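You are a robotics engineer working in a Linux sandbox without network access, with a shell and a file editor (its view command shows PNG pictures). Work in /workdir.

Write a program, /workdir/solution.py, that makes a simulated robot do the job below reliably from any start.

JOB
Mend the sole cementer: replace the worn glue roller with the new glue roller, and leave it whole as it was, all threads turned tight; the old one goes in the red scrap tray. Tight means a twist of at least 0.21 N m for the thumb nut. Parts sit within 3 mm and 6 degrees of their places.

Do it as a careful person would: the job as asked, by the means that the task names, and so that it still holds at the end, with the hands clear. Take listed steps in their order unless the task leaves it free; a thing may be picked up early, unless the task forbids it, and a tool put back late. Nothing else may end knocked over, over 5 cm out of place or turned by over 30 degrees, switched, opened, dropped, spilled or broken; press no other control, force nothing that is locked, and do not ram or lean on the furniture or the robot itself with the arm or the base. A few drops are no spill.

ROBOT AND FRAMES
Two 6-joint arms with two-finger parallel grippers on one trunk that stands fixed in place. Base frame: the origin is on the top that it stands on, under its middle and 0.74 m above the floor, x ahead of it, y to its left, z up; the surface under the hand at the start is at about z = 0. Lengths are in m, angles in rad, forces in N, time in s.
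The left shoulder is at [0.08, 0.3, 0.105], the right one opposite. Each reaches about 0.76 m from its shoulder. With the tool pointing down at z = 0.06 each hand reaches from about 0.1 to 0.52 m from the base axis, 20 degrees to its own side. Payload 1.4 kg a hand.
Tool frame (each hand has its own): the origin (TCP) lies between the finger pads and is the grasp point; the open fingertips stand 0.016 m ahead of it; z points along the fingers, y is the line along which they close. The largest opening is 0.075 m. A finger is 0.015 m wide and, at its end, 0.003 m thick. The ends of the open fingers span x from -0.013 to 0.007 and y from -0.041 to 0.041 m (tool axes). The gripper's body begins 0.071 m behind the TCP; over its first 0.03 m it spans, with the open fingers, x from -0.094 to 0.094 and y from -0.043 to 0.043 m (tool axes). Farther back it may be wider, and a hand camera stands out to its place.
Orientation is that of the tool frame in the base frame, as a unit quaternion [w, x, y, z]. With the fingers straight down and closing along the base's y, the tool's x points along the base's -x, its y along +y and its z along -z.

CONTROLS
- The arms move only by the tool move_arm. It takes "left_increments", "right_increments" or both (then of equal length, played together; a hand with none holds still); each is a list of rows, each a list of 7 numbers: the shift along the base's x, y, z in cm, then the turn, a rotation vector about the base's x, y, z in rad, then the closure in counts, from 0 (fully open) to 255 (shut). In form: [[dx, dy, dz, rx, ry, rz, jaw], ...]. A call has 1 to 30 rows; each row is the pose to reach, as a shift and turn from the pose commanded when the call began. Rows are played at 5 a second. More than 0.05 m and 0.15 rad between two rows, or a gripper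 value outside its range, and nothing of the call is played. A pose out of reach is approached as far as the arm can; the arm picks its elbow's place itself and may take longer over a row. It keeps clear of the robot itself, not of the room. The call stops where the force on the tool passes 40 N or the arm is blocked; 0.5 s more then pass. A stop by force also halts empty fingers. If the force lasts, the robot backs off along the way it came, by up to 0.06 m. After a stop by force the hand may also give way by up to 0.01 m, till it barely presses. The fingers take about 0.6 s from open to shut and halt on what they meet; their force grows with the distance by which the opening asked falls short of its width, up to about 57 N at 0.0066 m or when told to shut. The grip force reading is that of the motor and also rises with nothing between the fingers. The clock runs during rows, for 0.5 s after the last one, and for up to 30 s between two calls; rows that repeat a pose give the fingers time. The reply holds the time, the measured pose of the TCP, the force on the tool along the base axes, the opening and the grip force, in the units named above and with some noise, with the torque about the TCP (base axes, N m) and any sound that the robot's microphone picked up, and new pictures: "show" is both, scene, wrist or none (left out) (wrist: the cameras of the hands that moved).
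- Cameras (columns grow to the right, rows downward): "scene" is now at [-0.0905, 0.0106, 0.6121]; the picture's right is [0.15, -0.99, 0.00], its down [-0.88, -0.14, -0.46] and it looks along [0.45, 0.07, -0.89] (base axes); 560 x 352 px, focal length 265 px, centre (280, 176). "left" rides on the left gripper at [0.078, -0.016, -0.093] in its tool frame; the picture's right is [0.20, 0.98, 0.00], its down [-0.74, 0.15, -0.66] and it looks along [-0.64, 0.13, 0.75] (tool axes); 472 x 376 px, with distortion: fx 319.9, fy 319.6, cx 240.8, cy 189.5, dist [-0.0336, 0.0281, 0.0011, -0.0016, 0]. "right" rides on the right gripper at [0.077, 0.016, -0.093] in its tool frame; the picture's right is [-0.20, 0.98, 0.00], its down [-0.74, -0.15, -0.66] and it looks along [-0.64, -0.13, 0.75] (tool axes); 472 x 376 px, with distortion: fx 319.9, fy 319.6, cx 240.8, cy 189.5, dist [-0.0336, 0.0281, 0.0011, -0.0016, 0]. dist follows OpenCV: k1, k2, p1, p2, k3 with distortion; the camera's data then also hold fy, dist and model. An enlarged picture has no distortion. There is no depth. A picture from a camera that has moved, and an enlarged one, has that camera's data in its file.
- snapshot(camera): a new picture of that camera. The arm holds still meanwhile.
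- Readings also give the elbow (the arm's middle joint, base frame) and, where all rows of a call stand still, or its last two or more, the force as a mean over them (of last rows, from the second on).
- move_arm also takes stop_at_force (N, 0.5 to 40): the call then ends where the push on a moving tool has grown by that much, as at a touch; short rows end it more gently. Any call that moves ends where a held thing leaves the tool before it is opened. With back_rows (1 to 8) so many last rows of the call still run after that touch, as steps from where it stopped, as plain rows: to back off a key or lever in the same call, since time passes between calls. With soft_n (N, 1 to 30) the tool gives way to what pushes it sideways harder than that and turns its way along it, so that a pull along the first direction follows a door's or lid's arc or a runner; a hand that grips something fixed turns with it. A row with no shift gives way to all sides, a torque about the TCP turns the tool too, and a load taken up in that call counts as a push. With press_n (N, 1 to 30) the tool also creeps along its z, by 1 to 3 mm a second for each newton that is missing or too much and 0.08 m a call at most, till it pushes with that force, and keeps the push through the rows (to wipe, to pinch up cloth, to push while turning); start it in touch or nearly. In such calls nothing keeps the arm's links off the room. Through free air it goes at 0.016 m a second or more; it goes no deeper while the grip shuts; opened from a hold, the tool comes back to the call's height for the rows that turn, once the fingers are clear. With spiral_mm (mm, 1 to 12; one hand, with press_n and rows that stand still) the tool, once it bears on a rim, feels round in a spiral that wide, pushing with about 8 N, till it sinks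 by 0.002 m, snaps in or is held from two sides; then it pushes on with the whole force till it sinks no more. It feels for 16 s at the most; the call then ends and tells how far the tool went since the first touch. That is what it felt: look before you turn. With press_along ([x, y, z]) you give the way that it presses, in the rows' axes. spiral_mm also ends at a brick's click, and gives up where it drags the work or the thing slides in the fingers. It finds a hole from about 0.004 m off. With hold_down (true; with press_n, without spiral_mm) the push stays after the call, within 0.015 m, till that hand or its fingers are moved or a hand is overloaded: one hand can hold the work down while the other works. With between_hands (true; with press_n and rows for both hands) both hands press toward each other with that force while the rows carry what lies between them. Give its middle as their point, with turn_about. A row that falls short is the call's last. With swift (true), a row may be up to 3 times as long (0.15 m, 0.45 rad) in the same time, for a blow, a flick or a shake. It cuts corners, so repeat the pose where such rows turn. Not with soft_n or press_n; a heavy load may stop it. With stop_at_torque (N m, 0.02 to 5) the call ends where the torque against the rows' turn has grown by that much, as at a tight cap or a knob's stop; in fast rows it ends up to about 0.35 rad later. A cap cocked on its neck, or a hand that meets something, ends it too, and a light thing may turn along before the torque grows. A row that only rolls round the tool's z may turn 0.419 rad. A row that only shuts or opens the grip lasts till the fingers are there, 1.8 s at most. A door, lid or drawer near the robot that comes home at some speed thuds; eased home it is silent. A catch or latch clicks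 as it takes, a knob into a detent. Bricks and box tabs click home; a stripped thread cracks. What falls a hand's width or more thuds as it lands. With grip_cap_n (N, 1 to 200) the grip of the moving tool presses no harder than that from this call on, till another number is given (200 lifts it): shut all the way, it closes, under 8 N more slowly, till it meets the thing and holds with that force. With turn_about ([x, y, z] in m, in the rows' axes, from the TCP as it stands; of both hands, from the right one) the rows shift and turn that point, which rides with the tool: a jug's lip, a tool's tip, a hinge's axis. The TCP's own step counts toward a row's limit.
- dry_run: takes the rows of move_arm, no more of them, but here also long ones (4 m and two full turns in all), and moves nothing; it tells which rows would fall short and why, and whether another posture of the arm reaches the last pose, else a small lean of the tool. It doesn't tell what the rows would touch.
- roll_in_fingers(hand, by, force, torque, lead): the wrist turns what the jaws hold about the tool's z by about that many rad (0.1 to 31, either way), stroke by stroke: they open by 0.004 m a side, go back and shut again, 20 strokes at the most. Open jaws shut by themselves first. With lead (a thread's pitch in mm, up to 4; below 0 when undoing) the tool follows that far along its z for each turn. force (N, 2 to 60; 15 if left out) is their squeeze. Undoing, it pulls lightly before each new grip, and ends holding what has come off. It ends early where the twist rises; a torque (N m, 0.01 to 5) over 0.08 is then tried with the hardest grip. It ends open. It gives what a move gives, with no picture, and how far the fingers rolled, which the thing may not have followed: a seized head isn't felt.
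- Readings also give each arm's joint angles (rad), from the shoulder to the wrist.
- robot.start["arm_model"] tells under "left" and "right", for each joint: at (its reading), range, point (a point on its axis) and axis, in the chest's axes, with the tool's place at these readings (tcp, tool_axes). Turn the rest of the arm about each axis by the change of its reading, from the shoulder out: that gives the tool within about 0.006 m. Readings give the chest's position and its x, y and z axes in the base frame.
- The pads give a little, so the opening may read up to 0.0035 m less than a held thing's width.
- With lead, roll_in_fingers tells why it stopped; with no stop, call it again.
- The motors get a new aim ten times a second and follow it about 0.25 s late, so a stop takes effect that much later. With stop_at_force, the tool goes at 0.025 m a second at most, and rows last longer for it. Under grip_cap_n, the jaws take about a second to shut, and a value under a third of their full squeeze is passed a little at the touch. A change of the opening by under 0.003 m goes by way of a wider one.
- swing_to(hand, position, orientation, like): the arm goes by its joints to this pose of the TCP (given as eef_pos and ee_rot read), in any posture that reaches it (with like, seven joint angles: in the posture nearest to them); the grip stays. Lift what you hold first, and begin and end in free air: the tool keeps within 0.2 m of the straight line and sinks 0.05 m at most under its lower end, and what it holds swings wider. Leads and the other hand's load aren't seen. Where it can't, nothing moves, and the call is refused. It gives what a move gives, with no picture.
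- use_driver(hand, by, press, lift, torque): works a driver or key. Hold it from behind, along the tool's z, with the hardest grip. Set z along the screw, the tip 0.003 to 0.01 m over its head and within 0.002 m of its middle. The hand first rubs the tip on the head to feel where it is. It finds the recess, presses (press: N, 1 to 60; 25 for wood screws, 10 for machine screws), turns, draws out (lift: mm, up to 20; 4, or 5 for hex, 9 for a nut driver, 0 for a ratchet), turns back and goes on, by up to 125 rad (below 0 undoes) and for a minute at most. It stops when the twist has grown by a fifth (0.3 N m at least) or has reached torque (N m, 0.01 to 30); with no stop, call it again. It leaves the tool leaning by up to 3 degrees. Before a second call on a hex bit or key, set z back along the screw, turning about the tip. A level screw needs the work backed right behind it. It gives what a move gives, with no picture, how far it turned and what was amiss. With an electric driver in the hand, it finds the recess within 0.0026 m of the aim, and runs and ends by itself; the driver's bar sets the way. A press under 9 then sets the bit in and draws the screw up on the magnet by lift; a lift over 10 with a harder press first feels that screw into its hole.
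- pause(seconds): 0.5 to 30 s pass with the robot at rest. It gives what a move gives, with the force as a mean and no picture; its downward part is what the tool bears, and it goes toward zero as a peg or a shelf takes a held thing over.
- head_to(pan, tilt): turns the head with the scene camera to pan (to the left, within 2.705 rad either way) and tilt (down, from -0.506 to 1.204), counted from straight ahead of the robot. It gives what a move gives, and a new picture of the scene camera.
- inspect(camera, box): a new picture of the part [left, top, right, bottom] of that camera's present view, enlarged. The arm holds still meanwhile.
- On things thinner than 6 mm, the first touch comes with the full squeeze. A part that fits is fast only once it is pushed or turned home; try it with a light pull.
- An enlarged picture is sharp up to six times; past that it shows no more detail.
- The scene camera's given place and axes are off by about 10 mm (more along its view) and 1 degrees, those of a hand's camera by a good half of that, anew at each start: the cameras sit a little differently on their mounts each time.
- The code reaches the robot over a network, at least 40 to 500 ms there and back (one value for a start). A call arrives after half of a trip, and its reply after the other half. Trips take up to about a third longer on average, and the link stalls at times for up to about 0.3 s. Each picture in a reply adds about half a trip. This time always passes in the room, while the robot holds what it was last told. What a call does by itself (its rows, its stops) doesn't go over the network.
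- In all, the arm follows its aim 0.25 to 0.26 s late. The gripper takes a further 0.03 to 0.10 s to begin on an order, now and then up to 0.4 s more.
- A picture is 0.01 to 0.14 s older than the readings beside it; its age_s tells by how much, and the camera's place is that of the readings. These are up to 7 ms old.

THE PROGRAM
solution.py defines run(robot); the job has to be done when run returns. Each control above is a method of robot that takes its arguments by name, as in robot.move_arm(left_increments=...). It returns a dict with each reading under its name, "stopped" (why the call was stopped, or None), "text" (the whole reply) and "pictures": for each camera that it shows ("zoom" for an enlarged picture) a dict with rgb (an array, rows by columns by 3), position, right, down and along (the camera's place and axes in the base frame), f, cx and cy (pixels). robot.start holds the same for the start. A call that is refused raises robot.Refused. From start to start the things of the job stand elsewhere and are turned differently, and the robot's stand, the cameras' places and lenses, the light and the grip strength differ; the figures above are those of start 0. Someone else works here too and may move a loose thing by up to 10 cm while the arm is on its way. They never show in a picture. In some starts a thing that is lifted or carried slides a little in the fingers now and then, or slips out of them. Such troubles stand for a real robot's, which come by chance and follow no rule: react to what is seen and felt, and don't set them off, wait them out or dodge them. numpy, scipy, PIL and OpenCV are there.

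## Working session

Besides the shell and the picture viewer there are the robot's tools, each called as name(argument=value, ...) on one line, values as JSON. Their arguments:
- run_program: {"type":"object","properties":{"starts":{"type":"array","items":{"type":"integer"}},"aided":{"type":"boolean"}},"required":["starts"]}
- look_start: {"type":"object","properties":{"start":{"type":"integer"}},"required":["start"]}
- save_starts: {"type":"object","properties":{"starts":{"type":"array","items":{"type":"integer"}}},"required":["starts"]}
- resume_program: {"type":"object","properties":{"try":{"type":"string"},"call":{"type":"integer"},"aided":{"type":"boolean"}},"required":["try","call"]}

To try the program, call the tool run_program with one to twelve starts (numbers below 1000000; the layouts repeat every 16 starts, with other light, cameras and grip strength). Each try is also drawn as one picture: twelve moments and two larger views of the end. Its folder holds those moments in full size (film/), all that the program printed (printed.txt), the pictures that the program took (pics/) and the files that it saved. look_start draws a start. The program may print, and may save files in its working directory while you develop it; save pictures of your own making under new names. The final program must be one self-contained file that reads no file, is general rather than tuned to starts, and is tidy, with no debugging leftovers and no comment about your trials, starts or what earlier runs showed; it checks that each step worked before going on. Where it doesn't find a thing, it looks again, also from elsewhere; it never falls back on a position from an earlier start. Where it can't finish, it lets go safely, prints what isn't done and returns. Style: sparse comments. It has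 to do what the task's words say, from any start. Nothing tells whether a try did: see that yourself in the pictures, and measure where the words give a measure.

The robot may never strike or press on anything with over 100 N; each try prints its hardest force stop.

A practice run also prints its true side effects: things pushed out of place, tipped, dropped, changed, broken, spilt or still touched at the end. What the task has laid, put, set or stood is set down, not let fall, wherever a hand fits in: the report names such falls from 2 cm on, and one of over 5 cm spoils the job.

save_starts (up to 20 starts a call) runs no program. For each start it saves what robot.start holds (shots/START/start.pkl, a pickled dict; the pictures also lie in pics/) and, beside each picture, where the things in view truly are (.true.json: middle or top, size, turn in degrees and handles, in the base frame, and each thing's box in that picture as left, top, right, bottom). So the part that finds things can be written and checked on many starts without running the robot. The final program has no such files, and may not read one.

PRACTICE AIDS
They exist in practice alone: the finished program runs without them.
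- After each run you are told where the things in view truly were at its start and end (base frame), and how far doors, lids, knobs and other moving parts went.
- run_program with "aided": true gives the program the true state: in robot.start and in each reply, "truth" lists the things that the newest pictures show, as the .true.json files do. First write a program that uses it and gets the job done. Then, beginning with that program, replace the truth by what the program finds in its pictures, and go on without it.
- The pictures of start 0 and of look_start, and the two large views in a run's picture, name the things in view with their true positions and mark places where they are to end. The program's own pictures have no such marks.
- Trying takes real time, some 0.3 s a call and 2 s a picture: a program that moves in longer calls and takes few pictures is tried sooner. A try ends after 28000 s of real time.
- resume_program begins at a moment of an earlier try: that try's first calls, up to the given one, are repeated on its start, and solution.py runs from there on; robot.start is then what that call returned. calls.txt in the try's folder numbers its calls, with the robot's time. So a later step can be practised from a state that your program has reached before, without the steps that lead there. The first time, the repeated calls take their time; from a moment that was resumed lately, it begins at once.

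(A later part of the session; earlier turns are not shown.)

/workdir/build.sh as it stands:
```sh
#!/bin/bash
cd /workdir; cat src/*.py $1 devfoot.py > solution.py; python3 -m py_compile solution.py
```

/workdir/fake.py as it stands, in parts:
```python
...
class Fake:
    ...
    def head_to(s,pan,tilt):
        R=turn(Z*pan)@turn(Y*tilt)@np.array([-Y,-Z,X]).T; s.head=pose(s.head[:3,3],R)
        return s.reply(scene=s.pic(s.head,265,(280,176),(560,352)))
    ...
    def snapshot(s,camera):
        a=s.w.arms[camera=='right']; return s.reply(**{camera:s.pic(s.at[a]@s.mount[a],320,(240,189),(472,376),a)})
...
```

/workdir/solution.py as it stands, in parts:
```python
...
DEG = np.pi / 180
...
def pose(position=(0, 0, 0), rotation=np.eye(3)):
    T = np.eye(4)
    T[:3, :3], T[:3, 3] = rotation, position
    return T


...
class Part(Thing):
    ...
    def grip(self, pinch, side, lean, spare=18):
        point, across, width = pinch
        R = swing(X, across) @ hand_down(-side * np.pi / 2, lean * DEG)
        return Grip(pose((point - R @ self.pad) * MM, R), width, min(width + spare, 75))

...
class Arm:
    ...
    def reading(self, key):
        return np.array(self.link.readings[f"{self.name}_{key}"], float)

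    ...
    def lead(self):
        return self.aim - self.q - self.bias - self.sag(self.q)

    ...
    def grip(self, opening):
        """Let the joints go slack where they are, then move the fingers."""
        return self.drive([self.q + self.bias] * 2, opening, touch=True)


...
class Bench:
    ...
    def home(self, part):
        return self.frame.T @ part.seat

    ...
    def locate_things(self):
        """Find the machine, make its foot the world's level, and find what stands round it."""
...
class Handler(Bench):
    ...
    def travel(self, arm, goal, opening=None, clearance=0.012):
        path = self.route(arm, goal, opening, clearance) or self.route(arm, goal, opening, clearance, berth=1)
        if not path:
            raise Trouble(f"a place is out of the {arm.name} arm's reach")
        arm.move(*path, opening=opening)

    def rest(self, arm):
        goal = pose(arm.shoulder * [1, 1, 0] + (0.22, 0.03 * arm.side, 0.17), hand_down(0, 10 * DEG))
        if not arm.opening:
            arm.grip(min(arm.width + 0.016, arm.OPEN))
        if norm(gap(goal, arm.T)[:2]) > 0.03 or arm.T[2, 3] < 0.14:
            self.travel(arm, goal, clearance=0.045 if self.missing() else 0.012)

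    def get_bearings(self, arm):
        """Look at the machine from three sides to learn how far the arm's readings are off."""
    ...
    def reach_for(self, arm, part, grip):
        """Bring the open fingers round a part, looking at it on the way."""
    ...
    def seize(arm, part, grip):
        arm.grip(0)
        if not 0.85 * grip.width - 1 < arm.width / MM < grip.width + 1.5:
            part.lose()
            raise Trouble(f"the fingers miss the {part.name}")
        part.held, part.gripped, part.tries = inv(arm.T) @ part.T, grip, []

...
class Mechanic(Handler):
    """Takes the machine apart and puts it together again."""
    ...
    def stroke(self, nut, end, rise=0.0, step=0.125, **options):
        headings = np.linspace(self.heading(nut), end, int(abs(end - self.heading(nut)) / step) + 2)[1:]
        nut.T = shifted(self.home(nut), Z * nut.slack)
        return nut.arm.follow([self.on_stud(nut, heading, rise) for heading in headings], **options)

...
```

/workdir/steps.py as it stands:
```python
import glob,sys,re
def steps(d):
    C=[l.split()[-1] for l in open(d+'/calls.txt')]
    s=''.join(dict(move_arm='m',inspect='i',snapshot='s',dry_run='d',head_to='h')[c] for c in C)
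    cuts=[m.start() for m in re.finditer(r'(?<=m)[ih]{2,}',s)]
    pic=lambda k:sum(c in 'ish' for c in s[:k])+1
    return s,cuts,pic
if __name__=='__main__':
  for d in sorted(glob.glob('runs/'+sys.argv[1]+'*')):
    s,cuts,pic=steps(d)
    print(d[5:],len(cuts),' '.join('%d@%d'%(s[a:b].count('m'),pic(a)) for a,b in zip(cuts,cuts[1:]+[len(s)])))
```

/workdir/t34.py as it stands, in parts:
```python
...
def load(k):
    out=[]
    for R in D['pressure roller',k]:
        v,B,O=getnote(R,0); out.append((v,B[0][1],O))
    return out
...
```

```bash
cd /workdir; cut -c1-220 resume.py | head -30; cut -c1-220 devfoot.py | grep -n -i -A14 "RESUME" | head -70; python3 - <<'E'
import json,glob
f=glob.glob('shots/0/pics/*scene*.true.json')[0]
print(json.dumps(json.load(open(f)))[:700])
E
```

```text
# resume.py RUNGLOB step [last] [first] -> writes res.py (give it to build.sh), prints the call number
import sys,glob,pickle,base64,zlib
d=glob.glob('runs/'+sys.argv[1])[-1]; R=pickle.load(open(d+'/log.pkl','rb')); s=R['states'][int(sys.argv[2])]
n=len(open(d+'/calls.txt').read().strip().split('\n')); last=int(open(d+'/calls.txt').read().strip().split('\n')[-1].split()[0])
D=dict(state=s)
if len(sys.argv)>4: D['first']=int(sys.argv[4])
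open('res.py','w').write(f"\nimport pickle,base64,zlib\nRESUME=pickle.loads(zlib.decompress(base64.b64decode({base64.b64encode(zlib.compress(pickle.dumps(D)))!r})))\nLAST={sys.argv[3] if len(sys.argv)>3 else 99}\n")
print(d,'call',s['call']+last-len(R['log']))
32:    if globals().get('RESUME'):
33:        s = RESUME['state']; first = s['k']
34-        for a, d in zip(b.arms, s['arms']): a.__dict__.update(d); a.load = b.parts[d['load']] if d['load'] is not None else None
35-        for p, d in zip(b.parts, s['parts']): p.__dict__.update(d); p.gripped = d['gripped'] and Grip(*d['gripped'])
36-        b.__dict__.update(s['bench'])
37-    for k in list(rounds)[first:]:
38-        STATES[k] = copy.deepcopy(dict(k=k, call=len(LOG), readings={x: y for x, y in b.link.readings.items() if x != 'pictures'},
39-            bench={x: y for x, y in b.__dict__.items() if isinstance(y, np.ndarray)},
40-            arms=[{**{x: getattr(a, x) for x in AK if hasattr(a, x)}, 'load': b.parts.index(a.load) if a.load else None} for a in b.arms],
41-            parts=[{**{x: getattr(p, x) for x in PK if hasattr(p, x)}, 'gripped': getattr(p, 'gripped', None) and tuple(p.gripped)} for p in b.parts]))
42-        if k > globals().get('LAST', 99): raise KeyboardInterrupt
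43-        say(f"===== round {k} t={b.link.readings['time']}")
44-        yield k
45:if globals().get('RESUME'): Mechanic.locate_things = lambda s: None
46-class Spy:
47-    def __init__(s, r):
48-        s.r = r; s.start = r.start; s.Refused = r.Refused
49:        if globals().get('RESUME'): s.start = {**RESUME['state']['readings'], **r.start, **s.snapshot(camera='scene')}
50-    def __getattr__(s, name):
51-        def f(**k):
52-            if name == 'move_arm' and globals().get('inject') and not TRUTH.get('busy'):
53-                TRUTH['busy'] = True; r = inject(s, k); TRUTH['busy'] = False
54-                if r: return r
55-            r = getattr(s.r, name)(**k)
56-            for c, p in r.get('pictures', {}).items(): p['call'], p['cam'] = len(LOG), c
57-            q = dict(r); q['pictures'] = {c: {**p, 'rgb': cv2.imencode('.jpg', np.ascontiguousarray(p['rgb'][..., ::-1]), [1, 97, cv2.IMWRITE_JPEG_SAMPLING_FACTOR, cv2.IMWRITE_JPEG_SAMPLING_FACTOR_444])[1]} for c, p in r
58-            LOG.append((name, k, q))
59-            if name not in ('snapshot', 'inspect', 'dry_run'): TRUTH['last'] = []
60-            if r.get('truth') and r.get('pictures'): TRUTH['last'] = TRUTH.get('last', []) + [t for t in r['truth'] if t not in TRUTH.get('last', [])]
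61-            ex = [l for l in r['text'].split('\n') if not re.match(r'(every row|left_|right_|chest|time|head|left joints allow|right joints allow|taken|[\d.]+ times|.*mean over)', l)]
62-            if ex or r['stopped']: say('   >>', name, r['stopped'], ex)
63-            return r
{"time_s": 0.0, "things": [{"name": "new glue roller", "centre": [0.269, -0.206, 0.03], "size": [0.158, 0.044, 0.044], "yaw": -90.0, "tilt": 7, "foot_top_z": [0.005, 0.055], "box": [357, 154, 425, 177]}, {"name": "bridge plate", "centre": [0.175, 0.07, 0.132], "size": [0.164, 0.072, 0.028], "yaw": -90.0, "tilt": 0, "foot_top_z": [0.118, 0.146], "box": [231, 145, 315, 185]}, {"name": "gap block", "centre": [0.175, -0.014, 0.094], "size": [0.062, 0.052, 0.06], "yaw": -90.0, "tilt": 0, "foot_top_z": [0.064, 0.124], "box": [296, 170, 329, 190]}, {"name": "gap block", "centre": [0.175, 0.154, 0.094], "size": [0.062, 0.052, 0.06], "yaw": 90.0, "tilt": 0, "foot_top_z": [0.064, 0.124], "box": [220, 
```

```bash
cd /workdir; python3 - <<'E'
import pickle
s=pickle.load(open('shots/8/start.pkl','rb'))
import numpy as np
def plain(v):
    if isinstance(v,dict): return {k:plain(x) for k,x in v.items()}
    if isinstance(v,np.ndarray): return v.tolist()
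    if isinstance(v,(list,tuple)): return [plain(x) for x in v]
    return v
base=plain({k:v for k,v in s.items() if k not in('pictures','truth','text')})
open('tmp/tight.py','w').write(f"\nBASE={base!r}\n"+'''
def run(robot):
    class R:
        Refused = robot.Refused
        def __getattr__(s, n): return getattr(robot, n)
    r = R(); r.start = {**BASE, **robot.start, **robot.pause(seconds=0.5), **robot.head_to(pan=0.15, tilt=1.09)}
    m = Mechanic(r)
    m.locate_things()
    m.new.T, m.new.seated = m.home(m.new), True
    m.worn.T, m.worn.seated = pose((0.33, 0.36, 0.026)), False
    def yaw(nut):
        t = [t for t in robot.snapshot(camera=nut.arm.name)["truth"] if t["name"] == "thumb nut" and abs(t["centre"][1] - m.home(nut)[1, 3]) < 0.04]
        return t and (t[0]["yaw"], t[0]["centre"][2])
    for nut in m.nuts:
        arm = nut.arm
        arm.grip(arm.OPEN)
        m.get_bearings(arm)
        nut.wrench = nut.usual.tool
        m.reach_for(arm, nut, nut.usual)
        m.stroke(nut, 20 * DEG)
        for h in (16, 12, 8, 4, 0):
            m.stroke(nut, h * DEG, touch=True); print(arm.name, "free", h, arm.reading("ft_torque")[2])
        print("before", yaw(nut))
        m.seize(arm, nut, nut.usual)
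        for h in range(-2, -26, -2):
            m.stroke(nut, h * DEG, touch=True); print(arm.name, "hand", h, "twist", arm.reading("ft_torque")[2], "lead %.1f" % (arm.lead[5] / DEG), "nut", yaw(nut))
        arm.grip(0.042); m.travel(arm, arm.T); m.rest(arm)
''')
E
cat tmp/solution_v13.py tmp/tight.py > solution.py; python3 -m py_compile solution.py
```

```text
(no output)
```

resume_program(try="034_start536", call=1080, aided=true)

```text
start 536: the program ran to its end; ended at 1860 s after 117 calls; force stops 0; side effects: none; picture: runs/035_start536/film.png
truly, at the start (base frame, m): new glue roller middle [0.269, -0.206, 0.03], turned -90.0 degrees; bridge plate middle [0.175, 0.07, 0.132], turned -90.0 degrees; gap block middle [0.175, -0.014, 0.094], turned -90.0 degrees; gap block middle [0.175, 0.154, 0.094], turned 90.0 degrees; thumb nut middle [0.151, 0.004, 0.134], turned -90.0 degrees; thumb nut middle [0.199, 0.136, 0.134], turned -90.0 degrees; worn glue roller middle [0.175, 0.074, 0.052], turned -90.0 degrees; red scrap tray top [0.338, 0.359, 0.004], turned -102.0 degrees; scrap tray middle [0.338, 0.359, 0.018], turned -102.0 degrees; leaflet middle [0.539, 0.144, 0.133], turned -90.0 degrees
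truly, at the end (base frame, m): new glue roller middle [0.176, 0.073, 0.052], turned -90.0 degrees; pressure roller middle [0.174, 0.069, 0.098], turned -90.0 degrees; bridge plate middle [0.175, 0.071, 0.132], turned -90.0 degrees; gap block middle [0.175, -0.015, 0.094], turned -90.0 degrees; gap block middle [0.176, 0.154, 0.094], turned 90.0 degrees; thumb nut middle [0.151, 0.004, 0.133], turned -45.0 degrees; thumb nut middle [0.199, 0.136, 0.133], turned -148.0 degrees; worn glue roller middle [0.336, 0.355, 0.026], turned 78.0 degrees; red scrap tray top [0.338, 0.359, 0.004], turned -102.0 degrees; scrap tray middle [0.338, 0.359, 0.018], turned -102.0 degrees; leaflet middle [0.539, 0.144, 0.133], turned -90.0 degrees; heel block middle [-0.05, 0.29, 0.032], turned 179.0 degrees
left free 16 0.05
left free 12 0.06
left free 8 0.06
left free 4 0.07
left free 0 0.03
before (-139.0, 0.133)
left hand -2 twist 0.26 lead -2.0 nut (-139.0, 0.133)
left hand -4 twist 0.53 lead -3.3 nut (-140.0, 0.133)
left hand -6 twist 0.54 lead -3.6 nut (-141.0, 0.133)
left hand -8 twist 0.6 lead -3.8 nut (-143.0, 0.133)
left hand -10 twist 0.6 lead -4.4 nut (-144.0, 0.133)
left hand -12 twist 0.65 lead -4.5 nut (-146.0, 0.133)
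left hand -14 twist 0.68 lead -4.6 nut (-147.0, 0.133)
left hand -16 twist 0.67 lead -4.2 nut (-147.0, 0.133)
left hand -18 twist 0.58 lead -4.1 nut (-147.0, 0.133)
left hand -20 twist 0.51 lead -3.5 nut (-148.0, 0.133)
left hand -22 twist 0.53 lead -3.1 nut (-148.0, 0.133)
left hand -24 twist 0.41 lead -2.8 nut (-148.0, 0.133)
right free 16 0.08
right free 12 0.06
right free 8 0.02
right free 4 0.07
right free 0 0.09
before (-29.0, 0.133)
right hand -2 twist 0.29 lead 2.2 nut (-30.0, 0.133)
right hand -4 twist 0.55 lead 3.9 nut (-30.0, 0.133)
right hand -6 twist 0.59 lead 4.6 nut (-31.0, 0.133)
right hand -8 twist 0.71 lead 4.8 nut (-33.0, 0.133)
right hand -10 twist 0.76 lead 5.2 nut (-34.0, 0.133)
right hand -12 twist 0.77 lead 5.6 nut (-36.0, 0.133)
right hand -14 twist 0.79 lead 5.7 nut (-37.0, 0.133)
right hand -16 twist 0.86 lead 5.8 nut (-39.0, 0.133)
right hand -18 twist 0.83 lead 5.9 nut (-41.0, 0.133)
right hand -20 twist 1.08 lead 6.4 nut (-42.0, 0.133)
right hand -22 twist 1.07 lead 6.5 nut (-44.0, 0.133)
right hand -24 twist 0.95 lead 6.3 nut (-45.0, 0.133)
```

```bash
cd /workdir; cp tmp/solution_v13.py solution.py; cmp solution.py runs/034_start536/solution.py && echo restored; cat $(ls -d runs/035*)/printed.txt
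```

```text
restored
left free 16 0.05
left free 12 0.06
left free 8 0.06
left free 4 0.07
left free 0 0.03
before (-139.0, 0.133)
left hand -2 twist 0.26 lead -2.0 nut (-139.0, 0.133)
left hand -4 twist 0.53 lead -3.3 nut (-140.0, 0.133)
left hand -6 twist 0.54 lead -3.6 nut (-141.0, 0.133)
left hand -8 twist 0.6 lead -3.8 nut (-143.0, 0.133)
left hand -10 twist 0.6 lead -4.4 nut (-144.0, 0.133)
left hand -12 twist 0.65 lead -4.5 nut (-146.0, 0.133)
left hand -14 twist 0.68 lead -4.6 nut (-147.0, 0.133)
left hand -16 twist 0.67 lead -4.2 nut (-147.0, 0.133)
left hand -18 twist 0.58 lead -4.1 nut (-147.0, 0.133)
left hand -20 twist 0.51 lead -3.5 nut (-148.0, 0.133)
left hand -22 twist 0.53 lead -3.1 nut (-148.0, 0.133)
left hand -24 twist 0.41 lead -2.8 nut (-148.0, 0.133)
right free 16 0.08
right free 12 0.06
right free 8 0.02
right free 4 0.07
right free 0 0.09
before (-29.0, 0.133)
right hand -2 twist 0.29 lead 2.2 nut (-30.0, 0.133)
right hand -4 twist 0.55 lead 3.9 nut (-30.0, 0.133)
right hand -6 twist 0.59 lead 4.6 nut (-31.0, 0.133)
right hand -8 twist 0.71 lead 4.8 nut (-33.0, 0.133)
right hand -10 twist 0.76 lead 5.2 nut (-34.0, 0.133)
right hand -12 twist 0.77 lead 5.6 nut (-36.0, 0.133)
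right hand -14 twist 0.79 lead 5.7 nut (-37.0, 0.133)
right hand -16 twist 0.86 lead 5.8 nut (-39.0, 0.133)
right hand -18 twist 0.83 lead 5.9 nut (-41.0, 0.133)
right hand -20 twist 1.08 lead 6.4 nut (-42.0, 0.133)
right hand -22 twist 1.07 lead 6.5 nut (-44.0, 0.133)
right hand -24 twist 0.95 lead 6.3 nut (-45.0, 0.133)
```

```bash
cd /workdir; ls runs/034_start524/film; python3 - <<'E'
import glob,cv2,numpy as np
tiles=[]
for d in sorted(glob.glob('runs/034_*')):
    im=cv2.imread(sorted(glob.glob(d+'/film/*.png'))[-1]); im=cv2.resize(im,(480,340),interpolation=cv2.INTER_AREA)
    cv2.putText(im,d[-3:],(4,330),0,.7,(0,255,255),2); tiles.append(im)
cv2.imwrite('tmp/ends034.png',np.vstack([np.hstack(tiles[i:i+4]) for i in range(0,12,4)]))
from steps import steps
s,c,p=steps('runs/034_start530'); print(s[c[11]:c[12]])
E
cmp solution.py runs/034_start524/solution.py && echo "same file as tried"
```

```text
00_0s.png
01_61s.png
02_185s.png
03_352s.png
04_509s.png
05_586s.png
06_653s.png
07_765s.png
08_820s.png
09_961s.png
10_1199s.png
11_1364s.png
hiiihiihiiiddddddddmsmsmsmmmmmmmmmmmsm
same file as tried
```

View /workdir/tmp/ends034.png

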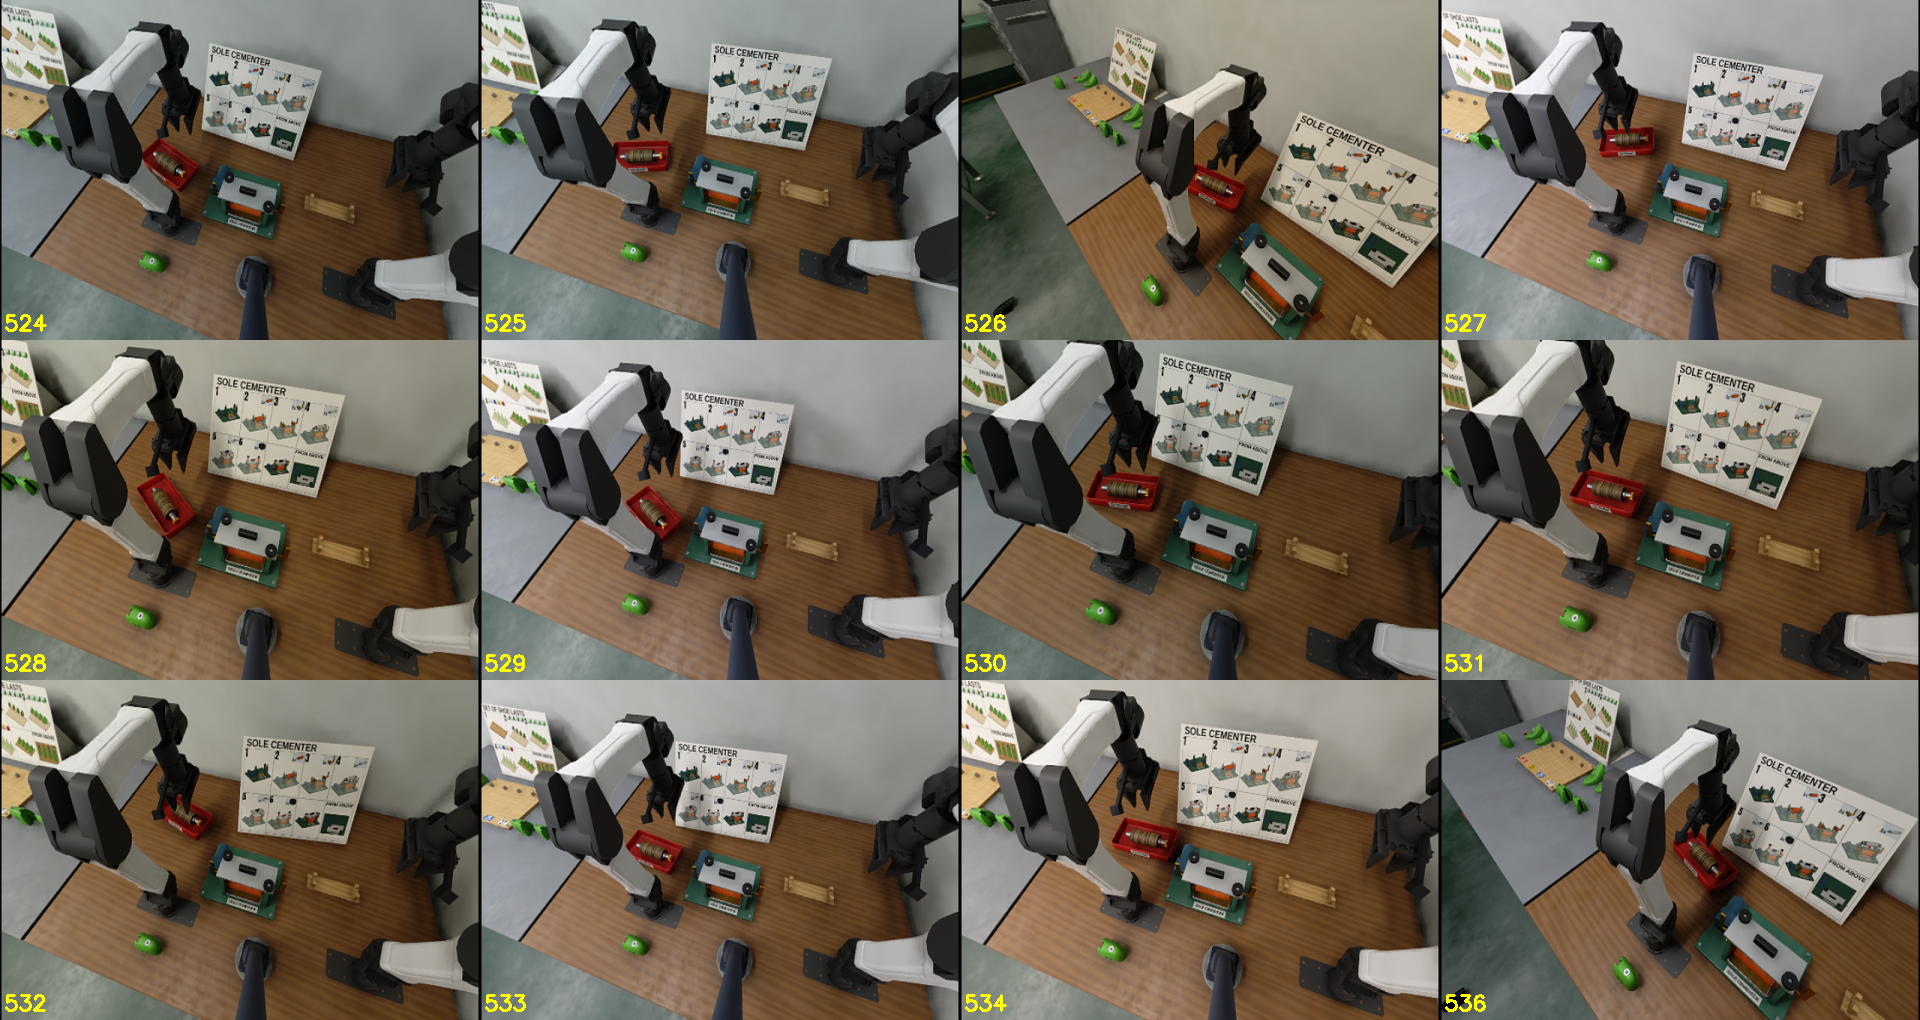

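```bash
cd /workdir; cmp solution.py runs/034_start524/solution.py && echo "same file as tried"; tail -12 solution.py
```

```text
same file as tried
                self.rest(arm)


def run(robot):
    mechanic = Mechanic(robot)
    try:
        mechanic.mend()
        print("The glue roller is replaced, both thumb nuts are tight and the worn roller lies in the scrap tray.")
    except Trouble as trouble:
        mechanic.give_up()
        left_over = ", ".join(part.name for part in mechanic.undone())
        print(f"Not finished: {trouble}. Not in place or not tight: {left_over}.")
```

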